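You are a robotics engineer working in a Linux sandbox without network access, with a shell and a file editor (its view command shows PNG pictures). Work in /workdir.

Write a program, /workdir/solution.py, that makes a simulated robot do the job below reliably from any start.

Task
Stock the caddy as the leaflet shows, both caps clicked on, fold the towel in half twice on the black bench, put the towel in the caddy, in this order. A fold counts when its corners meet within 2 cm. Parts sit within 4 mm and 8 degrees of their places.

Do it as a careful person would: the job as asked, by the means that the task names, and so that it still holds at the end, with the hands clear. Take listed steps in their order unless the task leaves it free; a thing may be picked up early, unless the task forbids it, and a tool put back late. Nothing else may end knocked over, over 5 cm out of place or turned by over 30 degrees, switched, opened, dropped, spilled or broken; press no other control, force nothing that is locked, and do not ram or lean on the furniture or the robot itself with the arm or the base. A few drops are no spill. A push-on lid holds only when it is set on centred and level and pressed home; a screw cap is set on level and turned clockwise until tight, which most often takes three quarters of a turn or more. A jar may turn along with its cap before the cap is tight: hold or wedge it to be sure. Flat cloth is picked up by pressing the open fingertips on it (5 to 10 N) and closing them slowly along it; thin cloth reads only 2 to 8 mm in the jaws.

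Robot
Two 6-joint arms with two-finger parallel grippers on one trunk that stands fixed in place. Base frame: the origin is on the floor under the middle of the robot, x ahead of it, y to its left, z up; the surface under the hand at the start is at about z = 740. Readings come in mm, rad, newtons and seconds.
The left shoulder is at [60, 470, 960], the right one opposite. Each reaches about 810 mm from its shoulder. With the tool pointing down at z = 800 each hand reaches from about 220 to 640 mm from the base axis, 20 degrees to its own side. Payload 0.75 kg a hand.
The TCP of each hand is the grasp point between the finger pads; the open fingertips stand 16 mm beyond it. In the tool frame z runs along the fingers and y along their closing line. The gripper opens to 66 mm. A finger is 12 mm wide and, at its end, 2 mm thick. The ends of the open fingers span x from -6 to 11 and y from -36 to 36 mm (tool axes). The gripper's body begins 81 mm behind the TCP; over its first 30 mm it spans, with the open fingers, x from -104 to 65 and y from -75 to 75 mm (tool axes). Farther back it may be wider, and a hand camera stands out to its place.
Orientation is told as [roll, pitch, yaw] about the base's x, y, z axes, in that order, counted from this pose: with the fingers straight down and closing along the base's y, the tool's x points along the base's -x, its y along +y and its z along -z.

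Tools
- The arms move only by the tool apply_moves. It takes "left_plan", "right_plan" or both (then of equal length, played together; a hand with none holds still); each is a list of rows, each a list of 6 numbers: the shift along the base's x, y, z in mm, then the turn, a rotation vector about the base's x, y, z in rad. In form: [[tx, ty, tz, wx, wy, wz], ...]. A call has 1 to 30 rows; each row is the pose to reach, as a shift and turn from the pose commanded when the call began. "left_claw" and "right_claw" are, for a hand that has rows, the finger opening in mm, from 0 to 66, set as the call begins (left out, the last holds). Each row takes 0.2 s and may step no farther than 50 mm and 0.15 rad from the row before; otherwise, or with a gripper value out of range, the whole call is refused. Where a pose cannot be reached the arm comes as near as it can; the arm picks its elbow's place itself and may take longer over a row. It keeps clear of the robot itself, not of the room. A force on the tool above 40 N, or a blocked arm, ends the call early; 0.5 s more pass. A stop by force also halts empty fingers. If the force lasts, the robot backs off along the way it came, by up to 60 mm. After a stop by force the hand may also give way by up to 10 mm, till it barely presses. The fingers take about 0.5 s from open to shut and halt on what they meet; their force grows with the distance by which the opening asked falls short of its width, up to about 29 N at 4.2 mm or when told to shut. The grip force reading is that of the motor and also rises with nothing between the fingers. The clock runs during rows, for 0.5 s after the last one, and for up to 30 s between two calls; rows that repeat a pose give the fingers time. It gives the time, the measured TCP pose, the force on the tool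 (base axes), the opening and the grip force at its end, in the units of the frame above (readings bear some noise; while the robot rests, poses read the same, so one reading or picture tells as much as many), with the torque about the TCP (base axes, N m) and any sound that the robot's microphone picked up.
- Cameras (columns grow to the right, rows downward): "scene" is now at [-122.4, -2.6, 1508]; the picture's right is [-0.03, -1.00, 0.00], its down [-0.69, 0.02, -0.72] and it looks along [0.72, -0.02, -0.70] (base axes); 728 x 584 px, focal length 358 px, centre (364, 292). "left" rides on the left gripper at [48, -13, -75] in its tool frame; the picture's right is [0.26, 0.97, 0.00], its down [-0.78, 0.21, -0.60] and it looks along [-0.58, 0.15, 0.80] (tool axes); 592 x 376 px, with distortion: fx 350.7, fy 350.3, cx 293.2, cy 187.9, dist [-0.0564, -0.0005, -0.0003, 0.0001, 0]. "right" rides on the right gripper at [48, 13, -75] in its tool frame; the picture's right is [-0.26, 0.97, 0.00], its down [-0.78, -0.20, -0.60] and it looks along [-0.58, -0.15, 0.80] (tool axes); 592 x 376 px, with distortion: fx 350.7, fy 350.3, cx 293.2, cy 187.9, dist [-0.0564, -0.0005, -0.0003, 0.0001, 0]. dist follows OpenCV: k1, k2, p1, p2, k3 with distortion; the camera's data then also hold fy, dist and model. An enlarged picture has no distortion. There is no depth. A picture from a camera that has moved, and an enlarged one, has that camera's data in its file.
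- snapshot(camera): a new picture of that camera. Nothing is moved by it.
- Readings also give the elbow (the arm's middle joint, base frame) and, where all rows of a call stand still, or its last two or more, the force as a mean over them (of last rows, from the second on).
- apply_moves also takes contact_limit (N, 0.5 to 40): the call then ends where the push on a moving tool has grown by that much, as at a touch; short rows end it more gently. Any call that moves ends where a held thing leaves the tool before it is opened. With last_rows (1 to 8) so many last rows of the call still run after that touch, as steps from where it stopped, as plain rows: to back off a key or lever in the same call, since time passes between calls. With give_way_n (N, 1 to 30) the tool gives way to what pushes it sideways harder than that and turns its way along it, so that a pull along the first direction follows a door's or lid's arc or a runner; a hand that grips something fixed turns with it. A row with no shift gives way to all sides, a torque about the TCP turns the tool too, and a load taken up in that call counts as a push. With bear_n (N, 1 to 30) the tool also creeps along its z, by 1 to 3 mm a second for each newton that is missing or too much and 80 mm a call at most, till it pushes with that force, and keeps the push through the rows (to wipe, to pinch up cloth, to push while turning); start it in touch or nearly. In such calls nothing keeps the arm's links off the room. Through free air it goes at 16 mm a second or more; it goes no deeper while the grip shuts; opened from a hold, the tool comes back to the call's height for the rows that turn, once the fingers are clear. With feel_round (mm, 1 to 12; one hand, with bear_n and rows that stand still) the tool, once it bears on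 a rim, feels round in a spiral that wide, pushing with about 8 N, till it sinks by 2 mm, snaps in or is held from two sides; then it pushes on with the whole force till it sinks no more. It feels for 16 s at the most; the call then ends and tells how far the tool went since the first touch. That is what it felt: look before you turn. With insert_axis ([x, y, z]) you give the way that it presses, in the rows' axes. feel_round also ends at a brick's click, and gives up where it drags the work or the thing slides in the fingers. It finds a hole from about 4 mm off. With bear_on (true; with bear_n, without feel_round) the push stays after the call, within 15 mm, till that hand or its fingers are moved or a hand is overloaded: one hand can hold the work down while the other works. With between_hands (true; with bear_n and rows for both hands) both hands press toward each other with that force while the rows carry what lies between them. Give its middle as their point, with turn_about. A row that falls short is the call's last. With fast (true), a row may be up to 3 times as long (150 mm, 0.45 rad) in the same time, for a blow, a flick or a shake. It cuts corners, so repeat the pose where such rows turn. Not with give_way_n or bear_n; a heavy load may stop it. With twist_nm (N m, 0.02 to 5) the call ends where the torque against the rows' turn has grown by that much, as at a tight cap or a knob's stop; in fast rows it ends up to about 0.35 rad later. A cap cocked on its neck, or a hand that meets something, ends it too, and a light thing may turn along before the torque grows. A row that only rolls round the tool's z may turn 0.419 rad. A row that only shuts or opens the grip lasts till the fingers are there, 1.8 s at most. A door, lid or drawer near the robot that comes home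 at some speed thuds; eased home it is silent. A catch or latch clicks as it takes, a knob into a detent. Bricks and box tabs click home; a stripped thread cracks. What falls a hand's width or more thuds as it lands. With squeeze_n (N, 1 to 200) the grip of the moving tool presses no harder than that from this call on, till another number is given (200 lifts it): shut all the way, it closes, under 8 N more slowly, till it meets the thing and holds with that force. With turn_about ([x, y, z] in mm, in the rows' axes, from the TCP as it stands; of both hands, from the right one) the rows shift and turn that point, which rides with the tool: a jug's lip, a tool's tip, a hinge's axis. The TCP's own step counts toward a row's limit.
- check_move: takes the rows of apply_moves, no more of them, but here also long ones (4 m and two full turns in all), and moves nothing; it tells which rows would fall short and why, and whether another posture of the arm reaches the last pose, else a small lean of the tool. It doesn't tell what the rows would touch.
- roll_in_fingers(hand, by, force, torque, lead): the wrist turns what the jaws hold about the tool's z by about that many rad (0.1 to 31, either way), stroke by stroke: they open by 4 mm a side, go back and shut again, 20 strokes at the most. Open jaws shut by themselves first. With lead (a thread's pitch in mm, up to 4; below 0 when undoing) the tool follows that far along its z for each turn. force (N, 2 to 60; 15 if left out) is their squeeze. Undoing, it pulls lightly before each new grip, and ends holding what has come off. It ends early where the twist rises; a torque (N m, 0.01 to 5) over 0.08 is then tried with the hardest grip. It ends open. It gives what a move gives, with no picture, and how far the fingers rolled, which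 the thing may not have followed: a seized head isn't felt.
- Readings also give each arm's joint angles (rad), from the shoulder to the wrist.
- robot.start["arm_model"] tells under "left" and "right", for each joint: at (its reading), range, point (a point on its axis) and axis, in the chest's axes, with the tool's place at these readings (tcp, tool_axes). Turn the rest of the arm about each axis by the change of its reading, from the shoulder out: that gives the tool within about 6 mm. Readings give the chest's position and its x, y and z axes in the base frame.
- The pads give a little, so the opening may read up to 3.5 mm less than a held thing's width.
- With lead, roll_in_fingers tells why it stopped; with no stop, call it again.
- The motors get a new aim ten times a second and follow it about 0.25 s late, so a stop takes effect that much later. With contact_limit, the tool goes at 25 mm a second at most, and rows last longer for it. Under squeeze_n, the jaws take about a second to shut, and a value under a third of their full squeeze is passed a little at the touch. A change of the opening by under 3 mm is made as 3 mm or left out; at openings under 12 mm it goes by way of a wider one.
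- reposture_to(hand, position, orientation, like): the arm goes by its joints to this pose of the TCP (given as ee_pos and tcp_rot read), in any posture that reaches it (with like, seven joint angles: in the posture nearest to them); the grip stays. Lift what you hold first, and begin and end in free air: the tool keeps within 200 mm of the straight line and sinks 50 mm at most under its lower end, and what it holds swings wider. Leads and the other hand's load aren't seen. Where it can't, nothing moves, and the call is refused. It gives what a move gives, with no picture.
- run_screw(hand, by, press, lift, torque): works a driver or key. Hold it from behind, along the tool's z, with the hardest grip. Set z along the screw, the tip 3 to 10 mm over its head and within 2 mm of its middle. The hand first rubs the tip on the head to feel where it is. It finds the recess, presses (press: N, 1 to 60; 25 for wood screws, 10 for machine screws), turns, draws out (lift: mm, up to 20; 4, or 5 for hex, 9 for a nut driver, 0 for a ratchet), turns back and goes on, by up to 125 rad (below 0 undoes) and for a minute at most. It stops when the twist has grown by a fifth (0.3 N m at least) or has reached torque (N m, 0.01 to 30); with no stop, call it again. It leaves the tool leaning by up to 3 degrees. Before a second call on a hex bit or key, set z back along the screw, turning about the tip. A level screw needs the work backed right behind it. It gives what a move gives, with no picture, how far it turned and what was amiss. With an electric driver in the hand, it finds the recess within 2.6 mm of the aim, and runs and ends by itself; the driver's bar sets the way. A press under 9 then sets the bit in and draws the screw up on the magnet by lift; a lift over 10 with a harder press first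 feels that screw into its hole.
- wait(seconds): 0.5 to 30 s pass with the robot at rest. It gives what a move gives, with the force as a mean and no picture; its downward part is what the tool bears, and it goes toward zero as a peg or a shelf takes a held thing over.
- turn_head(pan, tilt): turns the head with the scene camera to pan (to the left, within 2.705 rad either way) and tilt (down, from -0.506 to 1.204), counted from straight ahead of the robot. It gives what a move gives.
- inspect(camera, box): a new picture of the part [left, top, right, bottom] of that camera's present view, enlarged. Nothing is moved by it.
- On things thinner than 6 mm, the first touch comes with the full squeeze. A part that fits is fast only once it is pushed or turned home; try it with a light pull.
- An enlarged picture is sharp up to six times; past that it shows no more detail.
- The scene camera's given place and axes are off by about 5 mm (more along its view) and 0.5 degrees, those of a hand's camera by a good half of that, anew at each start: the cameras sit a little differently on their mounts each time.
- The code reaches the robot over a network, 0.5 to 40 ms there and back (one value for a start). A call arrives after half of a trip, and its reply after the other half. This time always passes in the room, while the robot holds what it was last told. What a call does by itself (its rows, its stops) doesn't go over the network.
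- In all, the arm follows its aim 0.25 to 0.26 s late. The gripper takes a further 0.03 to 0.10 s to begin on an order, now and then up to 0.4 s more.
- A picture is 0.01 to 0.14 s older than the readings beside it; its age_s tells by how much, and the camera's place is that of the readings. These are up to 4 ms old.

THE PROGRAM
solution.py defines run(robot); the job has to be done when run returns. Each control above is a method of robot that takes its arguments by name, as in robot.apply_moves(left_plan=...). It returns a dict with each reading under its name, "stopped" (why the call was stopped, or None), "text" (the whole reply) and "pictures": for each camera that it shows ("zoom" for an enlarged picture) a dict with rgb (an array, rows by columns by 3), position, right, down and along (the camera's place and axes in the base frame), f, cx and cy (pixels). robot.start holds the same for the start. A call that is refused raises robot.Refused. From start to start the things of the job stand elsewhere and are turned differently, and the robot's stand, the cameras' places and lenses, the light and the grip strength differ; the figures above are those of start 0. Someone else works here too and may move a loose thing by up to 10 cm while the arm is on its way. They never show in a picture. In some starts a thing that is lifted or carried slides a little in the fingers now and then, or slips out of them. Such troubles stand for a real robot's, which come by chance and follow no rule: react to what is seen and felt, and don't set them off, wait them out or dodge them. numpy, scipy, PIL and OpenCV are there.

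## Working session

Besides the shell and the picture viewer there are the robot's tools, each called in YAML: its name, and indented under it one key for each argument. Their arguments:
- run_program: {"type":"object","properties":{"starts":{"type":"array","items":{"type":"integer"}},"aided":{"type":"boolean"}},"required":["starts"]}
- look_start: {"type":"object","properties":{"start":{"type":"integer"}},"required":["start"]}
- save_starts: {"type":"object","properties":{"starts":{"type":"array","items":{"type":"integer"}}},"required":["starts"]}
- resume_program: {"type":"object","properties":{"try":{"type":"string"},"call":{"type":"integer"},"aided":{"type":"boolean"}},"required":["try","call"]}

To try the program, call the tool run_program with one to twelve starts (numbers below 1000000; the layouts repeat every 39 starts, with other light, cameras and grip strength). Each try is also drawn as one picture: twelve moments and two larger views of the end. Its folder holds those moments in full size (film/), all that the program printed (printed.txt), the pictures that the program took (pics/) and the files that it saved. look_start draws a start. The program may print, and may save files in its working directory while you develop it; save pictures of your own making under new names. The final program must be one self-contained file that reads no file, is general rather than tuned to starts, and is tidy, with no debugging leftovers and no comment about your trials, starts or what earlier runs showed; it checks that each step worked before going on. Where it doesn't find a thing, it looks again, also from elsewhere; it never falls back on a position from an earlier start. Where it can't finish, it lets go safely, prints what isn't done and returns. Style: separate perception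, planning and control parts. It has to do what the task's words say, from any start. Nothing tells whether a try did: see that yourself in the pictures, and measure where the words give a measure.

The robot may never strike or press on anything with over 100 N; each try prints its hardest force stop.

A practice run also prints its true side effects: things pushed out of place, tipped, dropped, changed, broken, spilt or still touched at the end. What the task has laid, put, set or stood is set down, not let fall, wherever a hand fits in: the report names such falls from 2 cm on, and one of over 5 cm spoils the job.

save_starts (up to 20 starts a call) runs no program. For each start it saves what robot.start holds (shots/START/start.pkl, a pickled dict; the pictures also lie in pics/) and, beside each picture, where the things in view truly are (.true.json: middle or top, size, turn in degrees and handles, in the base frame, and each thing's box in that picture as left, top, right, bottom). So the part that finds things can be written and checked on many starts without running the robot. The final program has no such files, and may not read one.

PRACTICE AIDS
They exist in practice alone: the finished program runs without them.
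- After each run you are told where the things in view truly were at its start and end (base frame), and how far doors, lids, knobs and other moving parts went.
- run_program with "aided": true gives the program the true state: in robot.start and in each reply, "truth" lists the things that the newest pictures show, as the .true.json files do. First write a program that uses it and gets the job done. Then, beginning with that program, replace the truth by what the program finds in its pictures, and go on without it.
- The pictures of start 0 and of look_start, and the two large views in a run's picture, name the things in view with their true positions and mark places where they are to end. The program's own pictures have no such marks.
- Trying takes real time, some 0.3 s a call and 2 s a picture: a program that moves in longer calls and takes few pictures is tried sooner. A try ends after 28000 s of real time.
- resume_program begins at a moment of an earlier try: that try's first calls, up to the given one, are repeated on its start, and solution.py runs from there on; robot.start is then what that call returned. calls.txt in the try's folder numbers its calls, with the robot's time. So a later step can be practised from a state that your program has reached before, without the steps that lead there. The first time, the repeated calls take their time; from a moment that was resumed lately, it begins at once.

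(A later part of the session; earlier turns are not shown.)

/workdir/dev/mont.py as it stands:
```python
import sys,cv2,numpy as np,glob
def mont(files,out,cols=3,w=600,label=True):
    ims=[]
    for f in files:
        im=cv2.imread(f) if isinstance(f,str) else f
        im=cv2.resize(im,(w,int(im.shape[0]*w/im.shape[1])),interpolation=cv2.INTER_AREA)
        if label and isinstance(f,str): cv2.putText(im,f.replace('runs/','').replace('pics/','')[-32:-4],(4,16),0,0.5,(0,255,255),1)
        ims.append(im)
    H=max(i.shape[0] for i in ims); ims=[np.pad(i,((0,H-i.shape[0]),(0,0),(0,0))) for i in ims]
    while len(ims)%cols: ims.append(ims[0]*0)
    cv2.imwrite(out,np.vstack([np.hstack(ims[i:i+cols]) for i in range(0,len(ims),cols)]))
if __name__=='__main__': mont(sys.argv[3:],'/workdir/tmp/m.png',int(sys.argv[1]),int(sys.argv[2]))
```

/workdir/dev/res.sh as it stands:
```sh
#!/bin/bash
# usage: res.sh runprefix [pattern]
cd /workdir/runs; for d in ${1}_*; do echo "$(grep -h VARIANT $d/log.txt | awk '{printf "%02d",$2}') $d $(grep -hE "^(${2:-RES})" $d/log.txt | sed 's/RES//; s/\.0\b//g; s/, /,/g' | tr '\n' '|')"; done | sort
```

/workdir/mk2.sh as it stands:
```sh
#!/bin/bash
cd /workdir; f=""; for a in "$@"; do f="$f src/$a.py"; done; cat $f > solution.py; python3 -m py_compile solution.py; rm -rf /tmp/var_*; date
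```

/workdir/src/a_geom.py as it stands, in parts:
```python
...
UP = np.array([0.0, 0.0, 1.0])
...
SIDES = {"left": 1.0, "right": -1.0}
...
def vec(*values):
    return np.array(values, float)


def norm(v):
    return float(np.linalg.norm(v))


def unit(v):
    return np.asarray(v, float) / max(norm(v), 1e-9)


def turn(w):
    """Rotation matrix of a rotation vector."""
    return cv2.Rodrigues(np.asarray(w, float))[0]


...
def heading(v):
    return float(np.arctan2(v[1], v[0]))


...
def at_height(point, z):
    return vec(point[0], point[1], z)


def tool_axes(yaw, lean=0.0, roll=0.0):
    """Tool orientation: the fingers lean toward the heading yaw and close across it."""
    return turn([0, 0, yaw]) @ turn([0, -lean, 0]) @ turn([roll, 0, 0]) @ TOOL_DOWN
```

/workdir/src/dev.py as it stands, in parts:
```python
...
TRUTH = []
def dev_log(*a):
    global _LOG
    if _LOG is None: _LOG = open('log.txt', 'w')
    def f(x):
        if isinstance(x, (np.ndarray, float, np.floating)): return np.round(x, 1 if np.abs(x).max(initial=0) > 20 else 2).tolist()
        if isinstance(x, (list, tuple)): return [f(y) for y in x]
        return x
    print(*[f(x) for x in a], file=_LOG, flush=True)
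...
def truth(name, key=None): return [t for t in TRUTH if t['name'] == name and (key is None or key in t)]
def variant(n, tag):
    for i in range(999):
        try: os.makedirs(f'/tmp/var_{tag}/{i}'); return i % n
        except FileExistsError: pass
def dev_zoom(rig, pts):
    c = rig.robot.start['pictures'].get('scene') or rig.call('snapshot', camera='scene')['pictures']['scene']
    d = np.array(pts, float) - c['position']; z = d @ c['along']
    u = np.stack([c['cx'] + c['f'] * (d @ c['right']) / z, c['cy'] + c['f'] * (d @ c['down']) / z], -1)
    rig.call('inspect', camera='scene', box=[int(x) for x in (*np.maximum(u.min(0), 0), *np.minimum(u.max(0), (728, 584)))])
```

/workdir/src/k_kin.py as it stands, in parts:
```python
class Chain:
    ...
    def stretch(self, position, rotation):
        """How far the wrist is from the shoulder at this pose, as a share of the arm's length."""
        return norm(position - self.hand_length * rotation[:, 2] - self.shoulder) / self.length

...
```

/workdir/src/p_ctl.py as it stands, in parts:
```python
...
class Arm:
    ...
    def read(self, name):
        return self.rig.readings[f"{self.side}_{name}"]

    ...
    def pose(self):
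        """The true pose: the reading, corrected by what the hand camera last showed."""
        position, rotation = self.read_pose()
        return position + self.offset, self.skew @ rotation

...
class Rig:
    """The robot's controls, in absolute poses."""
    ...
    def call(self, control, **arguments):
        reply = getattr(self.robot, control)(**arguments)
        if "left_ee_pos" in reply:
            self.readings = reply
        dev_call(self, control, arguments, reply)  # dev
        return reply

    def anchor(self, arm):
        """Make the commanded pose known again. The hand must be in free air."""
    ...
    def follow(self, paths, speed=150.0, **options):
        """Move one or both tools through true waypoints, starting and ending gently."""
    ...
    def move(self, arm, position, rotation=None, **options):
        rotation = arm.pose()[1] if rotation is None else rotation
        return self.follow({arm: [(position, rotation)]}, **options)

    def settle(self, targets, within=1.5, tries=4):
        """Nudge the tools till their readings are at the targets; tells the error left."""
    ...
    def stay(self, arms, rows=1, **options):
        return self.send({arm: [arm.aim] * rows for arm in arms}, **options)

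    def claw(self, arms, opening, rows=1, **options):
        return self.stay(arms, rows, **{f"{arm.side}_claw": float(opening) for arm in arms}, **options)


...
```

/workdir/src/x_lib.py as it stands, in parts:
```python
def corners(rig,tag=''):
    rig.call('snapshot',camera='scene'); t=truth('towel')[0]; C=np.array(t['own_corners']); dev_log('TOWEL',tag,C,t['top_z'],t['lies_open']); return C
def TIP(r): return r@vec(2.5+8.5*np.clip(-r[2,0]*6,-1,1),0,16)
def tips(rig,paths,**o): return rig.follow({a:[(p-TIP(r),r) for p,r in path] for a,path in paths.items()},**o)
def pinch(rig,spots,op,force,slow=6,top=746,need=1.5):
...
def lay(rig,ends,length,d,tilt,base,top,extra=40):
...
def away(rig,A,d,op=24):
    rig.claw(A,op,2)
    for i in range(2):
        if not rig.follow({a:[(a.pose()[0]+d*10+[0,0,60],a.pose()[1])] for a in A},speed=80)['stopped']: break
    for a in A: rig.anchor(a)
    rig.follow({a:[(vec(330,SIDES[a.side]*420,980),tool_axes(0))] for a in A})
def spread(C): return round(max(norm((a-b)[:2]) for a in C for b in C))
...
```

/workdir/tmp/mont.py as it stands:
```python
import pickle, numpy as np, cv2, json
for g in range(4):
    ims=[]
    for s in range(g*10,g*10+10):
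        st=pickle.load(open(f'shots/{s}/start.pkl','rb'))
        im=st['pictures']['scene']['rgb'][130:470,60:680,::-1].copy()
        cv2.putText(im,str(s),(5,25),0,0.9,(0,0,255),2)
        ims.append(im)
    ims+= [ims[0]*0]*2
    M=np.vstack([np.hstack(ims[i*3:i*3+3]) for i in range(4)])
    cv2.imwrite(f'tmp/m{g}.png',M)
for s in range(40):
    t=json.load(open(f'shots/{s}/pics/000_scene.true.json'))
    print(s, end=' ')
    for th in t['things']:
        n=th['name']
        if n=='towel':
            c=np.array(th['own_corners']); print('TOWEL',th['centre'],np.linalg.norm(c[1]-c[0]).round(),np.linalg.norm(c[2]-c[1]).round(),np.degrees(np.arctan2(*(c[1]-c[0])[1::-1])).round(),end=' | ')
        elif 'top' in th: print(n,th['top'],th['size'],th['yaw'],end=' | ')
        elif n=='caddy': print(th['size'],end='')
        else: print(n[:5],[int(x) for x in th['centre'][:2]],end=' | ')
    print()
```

```bash
cd /workdir
cat > src/x_pk.py <<'E'
dg=np.radians; X=vec(1,0,0); Y=vec(0,1,0)
def clear2(rig):
    L=rig.left; k=0
    rig.call('snapshot',camera='scene')
    for t in sorted([t for t in TRUTH if 'size' in t and 'centre' in t and t['name'] not in('caddy','leaflet')],key=lambda t:-t['size'][2]):
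        c=np.array(t['centre'])
        if 315<c[0]<560 and c[1]<385:
            r=tool_axes(0); g=at_height(c,740+max(20,t['size'][2]-15)); h=vec(400+70*k,490,g[2]+1); k+=1
            rig.follow({L:[(g+90*UP,r),(g,r)]},left_claw=66,speed=240); rig.claw([L],0,2)
            rig.follow({L:[(g+75*UP,r),(h+75*UP,r),(h,r)]},speed=240); rig.claw([L],66,1); rig.move(L,h+80*UP,speed=240)
def fold1(rig,y0,off,t0,t1,top=12,extra=25,xc=370):
    A=list(rig.arms.values()); L,R=rig.left,rig.right; sg={L:1,R:-1}
    rig.follow({a:[(vec(380,SIDES[a.side]*300,930),tool_axes(0))] for a in A},speed=240)
    C=corners(rig); mid={L:(C[0]+C[3])/2,R:(C[1]+C[2])/2}; n=unit(mid[L]-mid[R]); yaw=heading(n)-np.pi/2
    S={a:(mid[a]-sg[a]*n*16+off*X,tool_axes(yaw-sg[a]*np.pi/2)) for a in A}
    if not pinch(rig,S,54,9): return
    tips(rig,{a:[(at_height(S[a][0],900),S[a][1])] for a in A},speed=80)
    w=norm(S[L][0]-S[R][0])/2
    lay(rig,{a:(vec(xc,y0+sg[a]*w,0),turn([0,-dg(t0),0])@tool_axes(-sg[a]*np.pi/2)) for a in A},135,-X,dg(t1),740,top,extra)
    away(rig,A,-X); C=corners(rig); dev_zoom(rig,[[300,y0+240,740],[300,y0-240,740],[540,y0+240,760],[540,y0-240,760]])
    dev_log('RES F1',(C[3]-C[0])[:2],(C[2]-C[1])[:2],'at',C[0],C[1]); return C
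def need_lean(arm,p,yaw,roll=0,most=0.955):
    for l in np.arange(0,1,0.02):
        r=tool_axes(yaw,l,roll)
        if arm.chain.stretch(p-TIP(r),r)<most: break
    return l
def fold2(rig,C,op=60,reach=46,inset=55,rho=6,rise=90,end=12):
    L=rig.left; n=unit(C[0]+C[3]-C[1]-C[2]); d=np.cross(UP,n); y=heading(n)-np.pi/2
    e=(C[0]+C[3])/2+d*inset; t=(C[1]+C[2])/2+d*inset
    r=turn(np.cross(UP,n)*dg(rho))@tool_axes(y)
    if not pinch(rig,{L:(e+n*(op/2-reach),r)},op,12,top=750): return
    p=L.pose()[0]+TIP(r); E=at_height(t+n*reach,758+end); P=[]; lean=need_lean(L,E,y)
    for s in np.linspace(.05,1,20):
        q=p+(E-p)*s; q[2]=np.interp(s,[0,.2,.5,.88,1],[p[2],750+rise,750+rise,758+end+4,758+end]); P.append((q,tool_axes(y,lean*s)))
    tips(rig,{L:P},speed=90)
    rig.claw([L],30,2)
    p,r=L.pose(); rig.follow({L:[(p-n*30,r),(p-n*30+60*UP,r)]},speed=60)
    away(rig,[L],X*0); H=corners(rig); m=H.mean(0); dev_zoom(rig,[m+[-190,240,-20],m+[-190,-40,-20],m+[40,240,20],m+[40,-40,20]])
    dev_log('RES F2',round(lean,2),spread(H),(H-H[1])[[0,2,3],:2],'at',H[1]); return H,n
def straddle(rig,H,n,op,depth,force,slow,lean=0):
    R=rig.right; u=unit(n+np.cross(UP,n)); K=H.mean(0); r=tool_axes(heading(u),dg(lean))
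    rig.follow({R:[(at_height(K,900),r)]},speed=240)
    G=at_height(K+u*depth,746)-TIP(r)
    rig.follow({R:[(G+50*UP,r),(G+28*UP,r)]},right_claw=op); rig.settle({R:(G+28*UP,r)})
    rig.follow({R:[(G-4*UP,r)]},speed=60); rig.stay([R],4,bear_n=force,insert_axis=[0,0,-1]); T=R.pose()[0]; rig.call('snapshot',camera='right')
    rig.claw([R],0,8,bear_n=force,squeeze_n=slow,insert_axis=[0,0,-1]); rig.claw([R],0,1,squeeze_n=200); rig.call('snapshot',camera='right')
    P=R.pose()[0]; rig.follow({R:[(P+[0,0,40],r)]},speed=60); rig.anchor(R)
    Q=corners(rig)-R.pose()[0]-TIP(r); dev_log('RES str',(T-G).round(),'op',R.opening,(Q@np.array([u,np.cross(UP,u),UP]).T).round()); rig.call('snapshot',camera='right')
    return u,r
def run(robot):
    rig=Rig(robot); v=variant(6,'f'); dev_log('VARIANT',v)
    A=list(rig.arms.values()); L,R=rig.left,rig.right
    for a in A: rig.anchor(a)
    off,t0,t1,op,depth,force,slow,lean=V=[(8,0,20,66,25,3,6,0),(8,0,10,66,25,3,200,0),(8,0,0,66,20,3,6,0),(5,0,20,66,32,6,6,0),(5,0,30,66,25,3,6,20),(8,0,30,66,25,3,6,-15)][v]; dev_log('RES',V)
    clear2(rig); C=fold1(rig,125,off,t0,t1)
    if C is None: return
    H=fold2(rig,C)
    if H is None: return
    H,n=H; u,r=straddle(rig,H,n,op,depth,force,slow,lean)
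    p=R.pose()[0]; K=at_height(p,740)
    rig.follow({R:[(K+u*60+150*UP,r),(K+u*90-X*50+275*UP,r)]},speed=90); Q=corners(rig)-R.pose()[0]; dev_log('RES hang',R.opening,Q.round())
    p=R.pose()[0]; dev_zoom(rig,[p+[-100,150,-280],p+[-100,-150,-280],p+[100,150,50],p+[100,-150,50]])
    c=np.array(truth('caddy','top')[0]['top']); E=c+[-82,-56,10]; d=unit(vec(-201,-148,0)); r2=turn([0,0,-np.pi/2+np.pi/2-heading(n)])@r
    P=[(at_height(E-d*205*(1-t),754+250*(1-t)**1.1),r2) for t in np.linspace(0,1,12)]
    tips(rig,{R:[(P[0][0]+30*UP,r2)]},speed=120); rig.stay([R],4); dev_zoom(rig,[c+[-120,150,0],c+[-120,-150,0],c+[200,150,300],c+[200,-150,300]])
    tips(rig,{R:P},speed=70); rig.call('snapshot',camera='right'); away(rig,[R],X*0,50); rig.move(R,vec(300,-100,1000)); H=corners(rig)
    dev_log('RES tray',spread(H),(H-c).round()); dev_zoom(rig,[c+[-130,130,0],c+[-130,-130,0],c+[200,130,100],c+[200,-130,100]])
E
./mk2.sh a_geom dev k_kin p_ctl x_lib x_pk
```

```text
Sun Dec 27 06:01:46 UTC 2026
```

run_program:
  starts: [23,62,101,140,179,218]
  aided: true

```text
start 23: the program ran to its end; ended at 133 s after 80 calls; force stops 0; side effects: none; picture: runs/018_start23/film.png
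truly, at the start (base frame, mm): round brush middle [291.0, 258.0, 768.0], turned -108.0 degrees; red tape roll middle [744.0, 230.0, 749.0], turned -55.0 degrees; blue tape roll middle [450.0, 245.0, 749.0], turned 56.0 degrees; waste bag roll middle [440.0, 438.0, 770.0], turned -33.0 degrees; peg cap middle [629.0, 247.0, 748.0], turned -99.0 degrees; peg cap middle [562.0, 209.0, 748.0], turned -4.0 degrees; towel middle [432.0, -39.0, 743.0], its own corners [[295.0, 180.0, 743.0], [267.0, -221.0, 743.0], [563.0, -251.0, 743.0], [590.0, 150.0, 743.0]], 100% lying open; black bench top [564.0, -30.0, 740.0], turned 0.0 degrees; caddy top [410.0, -375.0, 744.0], turned -90.0 degrees; caddy middle [448.0, -375.0, 790.0], turned -90.0 degrees
truly, at the end (base frame, mm): round brush middle [291.0, 258.0, 768.0], turned -108.0 degrees; red tape roll middle [744.0, 230.0, 749.0], turned -55.0 degrees; blue tape roll middle [402.0, 492.0, 749.0], turned 60.0 degrees; waste bag roll middle [440.0, 438.0, 770.0], turned -33.0 degrees; peg cap middle [629.0, 247.0, 748.0], turned -99.0 degrees; peg cap middle [562.0, 209.0, 748.0], turned -4.0 degrees; towel middle [412.0, -365.0, 764.0], its own corners [[306.0, -452.0, 776.0], [398.0, -273.0, 764.0], [315.0, -462.0, 752.0], [299.0, -454.0, 766.0]], 26% lying open; black bench top [564.0, -30.0, 740.0], turned 0.0 degrees; caddy top [410.0, -375.0, 744.0], turned -90.0 degrees; caddy middle [447.0, -375.0, 790.0], turned -90.0 degrees

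start 62: the program crashed; ended at 108 s after 63 calls; force stops 0; side effects: caddy towel is still touched; picture: runs/018_start62/film.png
truly, at the start (base frame, mm): round brush middle [291.0, 258.0, 768.0], turned -108.0 degrees; red tape roll middle [744.0, 230.0, 749.0], turned -55.0 degrees; blue tape roll middle [450.0, 245.0, 749.0], turned 56.0 degrees; waste bag roll middle [440.0, 438.0, 770.0], turned -33.0 degrees; peg cap middle [629.0, 247.0, 748.0], turned -99.0 degrees; peg cap middle [562.0, 209.0, 748.0], turned -4.0 degrees; towel middle [432.0, -39.0, 743.0], its own corners [[295.0, 180.0, 743.0], [267.0, -221.0, 743.0], [563.0, -251.0, 743.0], [590.0, 150.0, 743.0]], 100% lying open; black bench top [564.0, -30.0, 740.0], turned 0.0 degrees; caddy top [410.0, -375.0, 744.0], turned -90.0 degrees; caddy middle [448.0, -375.0, 790.0], turned -90.0 degrees; leaflet middle [750.0, -371.0, 873.0], turned -83.0 degrees
truly, at the end (base frame, mm): round brush middle [287.0, 253.0, 768.0], turned -103.0 degrees; red tape roll middle [744.0, 230.0, 749.0], turned -55.0 degrees; blue tape roll middle [460.0, 225.0, 749.0], turned 59.0 degrees; waste bag roll middle [440.0, 438.0, 770.0], turned -33.0 degrees; peg cap middle [629.0, 247.0, 748.0], turned -99.0 degrees; peg cap middle [562.0, 209.0, 748.0], turned -4.0 degrees; towel middle [330.0, 15.0, 926.0], its own corners [[369.0, -32.0, 1022.0], [362.0, -24.0, 984.0], [372.0, -36.0, 994.0], [364.0, -43.0, 992.0]], 13% lying open; black bench top [564.0, -30.0, 740.0], turned 0.0 degrees
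Traceback (most recent call last):
  File "solution.py", line 450, in run
    c=np.array(truth('caddy','top')[0]['top']); E=c+[-82,-56,10]; d=unit(vec(-201,-148,0)); r2=turn([0,0,-np.pi/2+np.pi/2-heading(n)])@r
               ~~~~~~~~~~~~~~~~~~~~^^^
IndexError: list index out of range

start 101: the program ran to its end; ended at 138 s after 80 calls; force stops 0; side effects: none; picture: runs/018_start101/film.png
truly, at the start (base frame, mm): round brush middle [291.0, 258.0, 768.0], turned -108.0 degrees; red tape roll middle [744.0, 230.0, 749.0], turned -55.0 degrees; blue tape roll middle [450.0, 245.0, 749.0], turned 56.0 degrees; waste bag roll middle [440.0, 438.0, 770.0], turned -33.0 degrees; peg cap middle [629.0, 247.0, 748.0], turned -99.0 degrees; peg cap middle [562.0, 209.0, 748.0], turned -4.0 degrees; towel middle [432.0, -39.0, 743.0], its own corners [[295.0, 180.0, 743.0], [267.0, -221.0, 743.0], [563.0, -251.0, 743.0], [590.0, 150.0, 743.0]], 100% lying open; black bench top [564.0, -30.0, 740.0], turned 0.0 degrees; caddy top [410.0, -375.0, 744.0], turned -90.0 degrees
truly, at the end (base frame, mm): round brush middle [285.0, 251.0, 768.0], turned -106.0 degrees; red tape roll middle [744.0, 230.0, 749.0], turned -55.0 degrees; blue tape roll middle [403.0, 489.0, 749.0], turned 57.0 degrees; waste bag roll middle [440.0, 438.0, 770.0], turned -33.0 degrees; peg cap middle [629.0, 247.0, 748.0], turned -99.0 degrees; peg cap middle [562.0, 209.0, 748.0], turned -4.0 degrees; towel middle [410.0, -371.0, 766.0], its own corners [[298.0, -454.0, 760.0], [393.0, -341.0, 747.0], [302.0, -449.0, 747.0], [293.0, -448.0, 753.0]], 23% lying open; black bench top [564.0, -30.0, 740.0], turned 0.0 degrees; caddy middle [447.0, -375.0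, 790.0], turned -90.0 degrees

start 140: the program ran to its end; ended at 127 s after 76 calls; force stops 0; side effects: none; picture: runs/018_start140/film.png
truly, at the start (base frame, mm): round brush middle [291.0, 258.0, 768.0], turned -108.0 degrees; red tape roll middle [744.0, 230.0, 749.0], turned -55.0 degrees; blue tape roll middle [450.0, 245.0, 749.0], turned 56.0 degrees; waste bag roll middle [440.0, 438.0, 770.0], turned -33.0 degrees; peg cap middle [629.0, 247.0, 748.0], turned -99.0 degrees; peg cap middle [562.0, 209.0, 748.0], turned -4.0 degrees; towel middle [432.0, -39.0, 743.0], its own corners [[295.0, 180.0, 743.0], [267.0, -221.0, 743.0], [563.0, -251.0, 743.0], [590.0, 150.0, 743.0]], 100% lying open; black bench top [564.0, -30.0, 740.0], turned 0.0 degrees; caddy top [410.0, -375.0, 744.0], turned -90.0 degrees; caddy middle [448.0, -375.0, 790.0], turned -90.0 degrees
truly, at the end (base frame, mm): round brush middle [291.0, 258.0, 768.0], turned -108.0 degrees; red tape roll middle [744.0, 230.0, 749.0], turned -55.0 degrees; blue tape roll middle [403.0, 493.0, 749.0], turned 58.0 degrees; waste bag roll middle [440.0, 438.0, 770.0], turned -33.0 degrees; peg cap middle [629.0, 247.0, 748.0], turned -99.0 degrees; peg cap middle [562.0, 209.0, 748.0], turned -4.0 degrees; towel middle [418.0, -363.0, 765.0], its own corners [[304.0, -449.0, 762.0], [410.0, -282.0, 751.0], [334.0, -439.0, 747.0], [297.0, -450.0, 752.0]], 25% lying open; black bench top [564.0, -30.0, 740.0], turned 0.0 degrees; caddy top [410.0, -375.0, 744.0], turned -90.0 degrees; caddy middle [447.0, -375.0, 790.0], turned -90.0 degrees

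start 179: the program ran to its end; ended at 128 s after 77 calls; force stops 0; side effects: none; picture: runs/018_start179/film.png
truly, at the start (base frame, mm): round brush middle [291.0, 258.0, 768.0], turned -108.0 degrees; red tape roll middle [744.0, 230.0, 749.0], turned -55.0 degrees; blue tape roll middle [450.0, 245.0, 749.0], turned 56.0 degrees; waste bag roll middle [440.0, 438.0, 770.0], turned -33.0 degrees; peg cap middle [629.0, 247.0, 748.0], turned -99.0 degrees; peg cap middle [562.0, 209.0, 748.0], turned -4.0 degrees; towel middle [432.0, -39.0, 743.0], its own corners [[295.0, 180.0, 743.0], [267.0, -221.0, 743.0], [563.0, -251.0, 743.0], [590.0, 150.0, 743.0]], 100% lying open; black bench top [564.0, -30.0, 740.0], turned 0.0 degrees; caddy top [410.0, -375.0, 744.0], turned -90.0 degrees; caddy middle [448.0, -375.0, 790.0], turned -90.0 degrees
truly, at the end (base frame, mm): round brush middle [291.0, 258.0, 768.0], turned -108.0 degrees; red tape roll middle [744.0, 230.0, 749.0], turned -55.0 degrees; blue tape roll middle [400.0, 493.0, 749.0], turned 58.0 degrees; waste bag roll middle [440.0, 438.0, 770.0], turned -33.0 degrees; peg cap middle [629.0, 247.0, 748.0], turned -99.0 degrees; peg cap middle [562.0, 209.0, 748.0], turned -4.0 degrees; towel middle [416.0, -356.0, 763.0], its own corners [[308.0, -450.0, 770.0], [414.0, -277.0, 753.0], [321.0, -442.0, 748.0], [299.0, -446.0, 755.0]], 26% lying open; black bench top [564.0, -30.0, 740.0], turned 0.0 degrees; caddy middle [447.0, -375.0, 790.0], turned -90.0 degrees

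start 218: the program ran to its end; ended at 123 s after 75 calls; force stops 0; side effects: none; picture: runs/018_start218/film.png
truly, at the start (base frame, mm): round brush middle [291.0, 258.0, 768.0], turned -108.0 degrees; red tape roll middle [744.0, 230.0, 749.0], turned -55.0 degrees; blue tape roll middle [450.0, 245.0, 749.0], turned 56.0 degrees; waste bag roll middle [440.0, 438.0, 770.0], turned -33.0 degrees; peg cap middle [629.0, 247.0, 748.0], turned -99.0 degrees; peg cap middle [562.0, 209.0, 748.0], turned -4.0 degrees; towel middle [432.0, -39.0, 743.0], its own corners [[295.0, 180.0, 743.0], [267.0, -221.0, 743.0], [563.0, -251.0, 743.0], [590.0, 150.0, 743.0]], 100% lying open; black bench top [564.0, -30.0, 740.0], turned 0.0 degrees; caddy top [410.0, -375.0, 744.0], turned -90.0 degrees; caddy middle [448.0, -375.0, 790.0], turned -90.0 degrees
truly, at the end (base frame, mm): round brush middle [291.0, 258.0, 768.0], turned -108.0 degrees; red tape roll middle [744.0, 230.0, 749.0], turned -55.0 degrees; blue tape roll middle [400.0, 496.0, 749.0], turned 50.0 degrees; waste bag roll middle [440.0, 438.0, 770.0], turned -33.0 degrees; peg cap middle [629.0, 247.0, 748.0], turned -99.0 degrees; peg cap middle [562.0, 209.0, 748.0], turned -4.0 degrees; towel middle [413.0, -364.0, 764.0], its own corners [[302.0, -451.0, 770.0], [402.0, -273.0, 755.0], [315.0, -438.0, 747.0], [299.0, -451.0, 754.0]], 25% lying open; black bench top [564.0, -30.0, 740.0], turned 0.0 degrees; caddy top [410.0, -375.0, 744.0], turned -90.0 degrees; caddy middle [447.0, -375.0, 790.0], turned -90.0 degrees
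```

```bash
cd /workdir; dev/res.sh 018; ls runs/018_start23/p/*.png
```

```text
00 018_start140  [8,0,20,66,25,3,6,0]| pinch [[1,1,-8],[0,1,-10]] [[1,-2,-1],[2,3,-0]] op [3,4]| F1 [9,-12] [18,-8] at [487,331,743] [476,-72,743]| pinch [[1,-1,-14]] [[5,-8,1]] op [6.1]| F2 0.42 36 [[5,-23],[17,-9],[12,-34]] at [472,-70,743]| str [1,1,3] op 11.2 [[-28,6,12],[-8,-2,-8],[-30,-3,0],[-39,15,-5]]| hang 11.2 [[15,-26,-4],[8,-5,-24],[23,-20,-16],[16,-39,-21]]| tray 202 [[-106,-74,18],[0,93,7],[-76,-64,3],[-113,-75,8]]|
01 018_start218  [8,0,10,66,25,3,200,0]| pinch [[2,-3,-8],[1,1,-10]] [[1,-4,-2],[1,4,-0]] op [6,4]| F1 [7,-12] [23,-9] at [494,329,743] [473,-73,743]| pinch [[3,-0,-14]] [[4,-10,1]] op [6.4]| F2 0.42 29 [[7,-16],[22,-10],[9,-28]] at [469,-77,743]| str [1,3,2] op 9.2 [[-26,-5,26],[-11,24,-44],[-32,5,-2],[-28,18,10]]| hang 9.2 [[21,-16,9],[-40,-58,-212],[19,-28,-20],[6,-34,-8]]| tray 206 [[-108,-76,26],[-8,102,11],[-95,-63,3],[-111,-76,10]]|
02 018_start179  [8,0,0,66,20,3,6,0]| pinch [[1,-1,-8],[1,1,-11]] [[1,-2,-1],[2,2,-0]] op [3.8,3.8]| F1 [12,-12] [14,-10] at [494,331,743] [483,-70,743]| pinch [[2,1,-14]] [[4,-8,1]] op [6.1]| F2 0.42 33 [[1,-20],[13,-10],[7,-32]] at [478,-72,743]| str [1,1,1] op 9.3 [[-22,-0,24],[-4,1,-6],[-23,-2,-4],[-28,15,-2]]| hang 9.3 [[18,-14,7],[3,-5,-23],[18,-16,-20],[8,-33,-18]]| tray 204 [[-102,-75,26],[4,98,9],[-89,-67,4],[-111,-71,11]]|
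03 018_start23  [5,0,20,66,32,6,6,0]| pinch [[1,0,-8],[1,1,-11]] [[-0,-5,-1],[0,4,-0]] op [3.8,3.8]| F1 [7,-12] [16,-9] at [484,330,743] [478,-72,743]| pinch [[3,0,-14]] [[5,-9,1]] op [6.6]| F2 0.44 18 [[-2,-5],[15,-10],[2,-18]] at [479,-89,743]| str [1,1,4] op 10.5 [[-28,-7,28],[-19,15,-15],[-38,2,14],[-32,19,9]]| hang 10.5 [[25,-15,11],[-14,-87,-204],[25,-30,-3],[9,-37,-7]]| tray 206 [[-104,-77,32],[-12,102,20],[-95,-87,8],[-111,-79,22]]|
04 018_start101  [5,0,30,66,25,3,6,20]| pinch [[2,-1,-8],[0,1,-11]] [[0,-3,-1],[2,2,-0]] op [3.8,3.8]| F1 [5,-12] [12,-13] at [481,331,743] [480,-68,743]| pinch [[1,1,-14]] [[6,-9,1]] op [6.1]| F2 0.44 22 [[10,-7],[14,-12],[11,-19]] at [475,-80,743]| str [3,2,2] op 10.2 [[-27,-4,23],[-13,24,-45],[-32,1,-2],[-27,11,12]]| hang 10.2 [[24,-19,4],[43,-65,-224],[24,-25,-21],[14,-30,-7]]| tray 148 [[-112,-79,16],[-17,34,3],[-108,-74,3],[-117,-73,9]]|
05 018_start62  [8,0,30,66,25,3,6,-15]| pinch [[-2,-1,-8],[1,1,-11]] [[-1,-2,-1],[1,1,-0]] op [5.7,4.2]| F1 [6,-13] [4,-17] at [481,325,743] [490,-63,743]| pinch [[-0,-0,-14]] [[2,-6,1]] op [6.5]| F2 0.46 34 [[-6,-23],[4,-16],[-7,-33]] at [496,-65,743]| str [1,1,-1] op 10.9 [[-26,1,34],[-14,-0,-4],[-29,2,6],[-29,12,4]]| hang 10.9 [[16,-16,17],[8,-8,-21],[18,-20,-11],[10,-27,-13]]|
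runs/018_start23/p/003_scene.png
runs/018_start23/p/010_scene.png
runs/018_start23/p/026_scene.png
runs/018_start23/p/027_zoom.png
runs/018_start23/p/032_scene.png
runs/018_start23/p/033_zoom.png
runs/018_start23/p/039_right.png
runs/018_start23/p/050_scene.png
runs/018_start23/p/051_zoom.png
runs/018_start23/p/059_right.png
runs/018_start23/p/062_right.png
runs/018_start23/p/065_scene.png
runs/018_start23/p/066_right.png
runs/018_start23/p/068_scene.png
runs/018_start23/p/069_zoom.png
runs/018_start23/p/072_zoom.png
runs/018_start23/p/074_right.png
runs/018_start23/p/079_scene.png
runs/018_start23/p/080_zoom.png
```

```bash
cd /workdir/runs; python3 ../dev/mont.py 4 420 018_start23/p/{033_zoom,051_zoom,059_right,062_right,066_right,069_zoom,072_zoom,080_zoom}.png $(ls 018_start179/p/*.png | tail -12 | grep -v scene | head -9 | tail -8); ls 018_start179/p/*.png | tail -12
```

```text
018_start179/p/050_scene.png
018_start179/p/051_zoom.png
018_start179/p/056_right.png
018_start179/p/059_right.png
018_start179/p/062_scene.png
018_start179/p/063_right.png
018_start179/p/065_scene.png
018_start179/p/066_zoom.png
018_start179/p/069_zoom.png
018_start179/p/071_right.png
018_start179/p/076_scene.png
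018_start179/p/077_zoom.png
```

View /workdir/tmp/m.png

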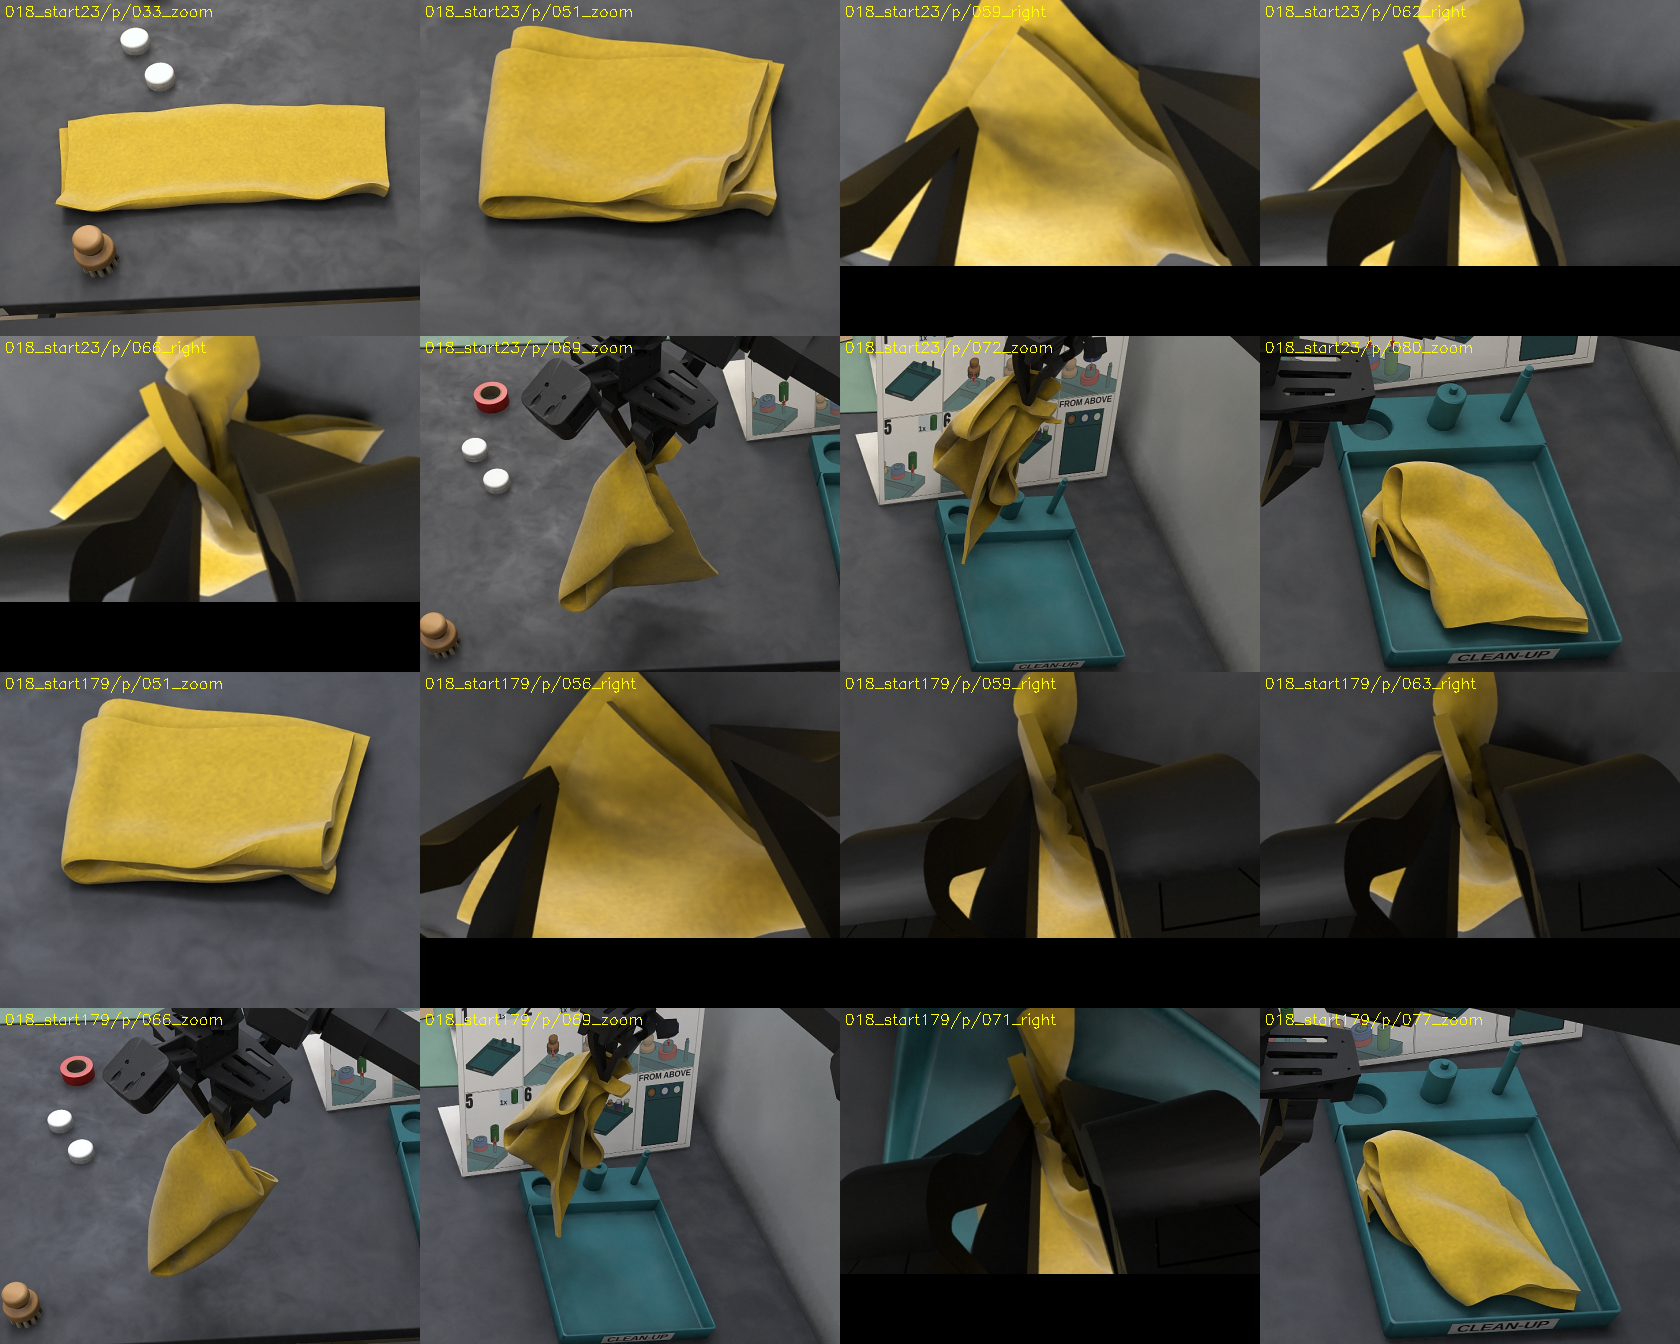

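```bash
cd /workdir/runs; for s in 140 218 179 23 101 62; do grep -E "^(RES \[|TOWEL hang|RES F1)" 018_start$s/log.txt | sed 's/\.0\b//g; s/, /,/g'; done; sed -n '/TOWEL hang/,/RES F1/p' 018_start140/log.txt | cut -c1-230
```

```text
RES [8,0,20,66,25,3,6,0]
TOWEL hang [[530,318,767],[482,-77,759],[491,-83,762],[534,305,765]] 905 0.1
RES F1 [9,-12] [18,-8] at [487,331,743] [476,-72,743]
RES [8,0,10,66,25,3,200,0]
TOWEL hang [[526,317,768],[487,-79,758],[497,-86,759],[532,303,765]] 912 0.09
RES F1 [7,-12] [23,-9] at [494,329,743] [473,-73,743]
RES [8,0,0,66,20,3,6,0]
TOWEL hang [[527,318,768],[486,-78,755],[495,-86,757],[533,305,765]] 910 0.09
RES F1 [12,-12] [14,-10] at [494,331,743] [483,-70,743]
RES [5,0,20,66,32,6,6,0]
TOWEL hang [[528,317,768],[486,-79,760],[496,-88,761],[536,301,766]] 913 0.09
RES F1 [7,-12] [16,-9] at [484,330,743] [478,-72,743]
RES [5,0,30,66,25,3,6,20]
TOWEL hang [[526,318,767],[484,-78,758],[494,-86,759],[533,303,765]] 910 0.09
RES F1 [5,-12] [12,-13] at [481,331,743] [480,-68,743]
RES [8,0,30,66,25,3,6,-15]
TOWEL hang [[528,319,770],[487,-77,756],[496,-86,758],[535,303,766]] 914 0.09
RES F1 [6,-13] [4,-17] at [481,325,743] [490,-63,743]
TOWEL hang [[530.0, 318.0, 767.0], [482.0, -77.0, 759.0], [491.0, -83.0, 762.0], [534.0, 305.0, 765.0]] 905.0 0.1
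 # 26 43.1 apply L [366.2, 305.7, 770.7] F [3.5, -0.3, 2.0] op 3.0 R [365.8, -57.4, 766.4] F [5.8, 8.5, -4.1] op 4.0  
 # 27 44.3 apply L [366.2, 304.8, 771.0] F [1.2, -0.3, 2.5] op 23.9 R [364.6, -57.8, 766.2] F [4.0, 6.3, -2.9] op 23.9 {'left_claw': 24.0, 'right_claw': 24.0} 
 # 28 45.8 apply L [355.8, 305.4, 830.9] F [1.8, -0.3, -4.6] op 23.9 R [353.7, -58.5, 823.8] F [2.3, 5.1, -4.7] op 23.9  
 # 29 49.8 apply L [329.6, 420.2, 980.4] F [-0.8, -0.9, -4.6] op 23.9 R [330.5, -419.9, 980.6] F [-0.7, 1.0, -4.7] op 23.9  
TOWEL  [[487.0, 331.0, 743.0], [476.0, -72.0, 743.0], [494.0, -80.0, 744.0], [496.0, 319.0, 749.0]] 764.0 0.54
RES F1 [9.0, -12.0] [18.0, -8.0] at [487.0, 331.0, 743.0] [476.0, -72.0, 743.0]
```

```bash
cd /workdir/runs; python3 ../dev/mont.py 3 560 $(for s in 140 218 62; do ls 018_start$s/p/*zoom.png | head -1; done)  $(for s in 140 218 62; do ls 018_start$s/p/*zoom.png | head -2 | tail -1; done)
```

```text
(no output)
```

View /workdir/tmp/m.png

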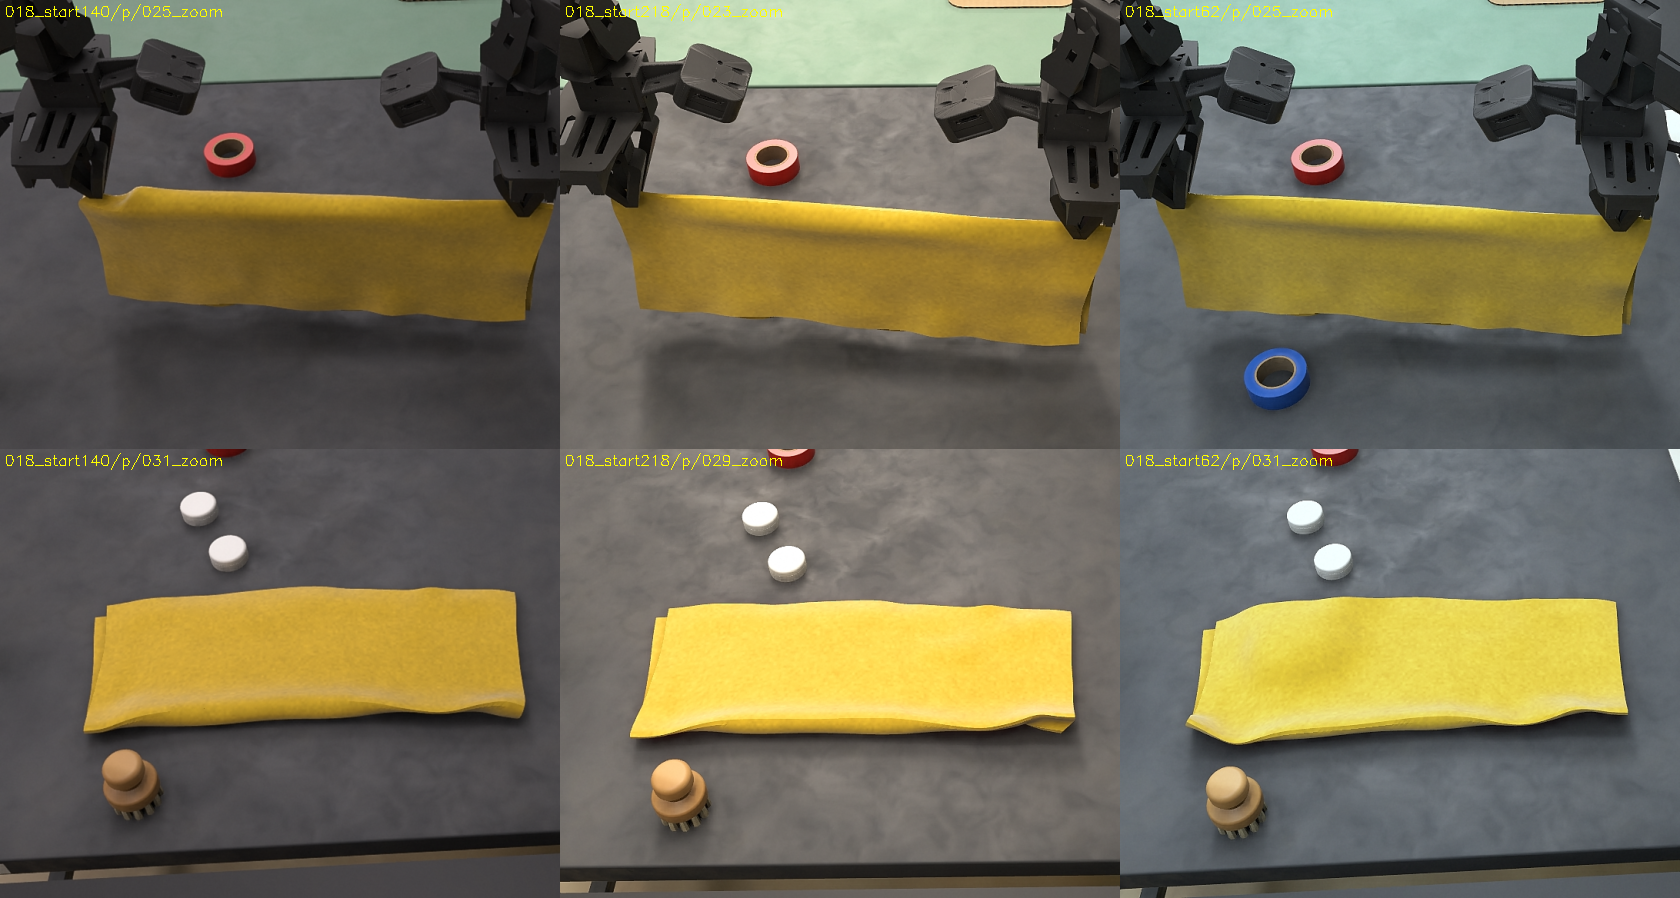

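```bash
cd /workdir
python3 - <<'E'
s=open('src/x_pk.py').read()
i=s.index('def run(robot)')
open('src/x_pk.py','w').write(s[:i].replace('E=at_height(t+n*reach,758+end)','E=at_height(t+n*(reach+back),758+end)').replace('rise=90,end=12)','rise=90,end=12,back=20)'))
open('src/x_a.py','w').write('''def run(robot):
    rig=Rig(robot); v=variant(4,'f'); dev_log('VARIANT',v)
    A=list(rig.arms.values()); L,R=rig.left,rig.right
    for a in A: rig.anchor(a)
    t0,t1,top,inset,rise=V=[(25,10,12,55,90),(25,20,12,40,90),(30,15,6,55,70),(25,25,12,70,70)][v]; dev_log('RES',V)
    clear2(rig); C=fold1(rig,125,0,t0,t1,top)
    if C is not None: fold2(rig,C,inset=inset,rise=rise)
''')
E
./mk2.sh a_geom dev k_kin p_ctl x_lib x_pk x_a
```

```text
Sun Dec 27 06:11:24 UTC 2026
```

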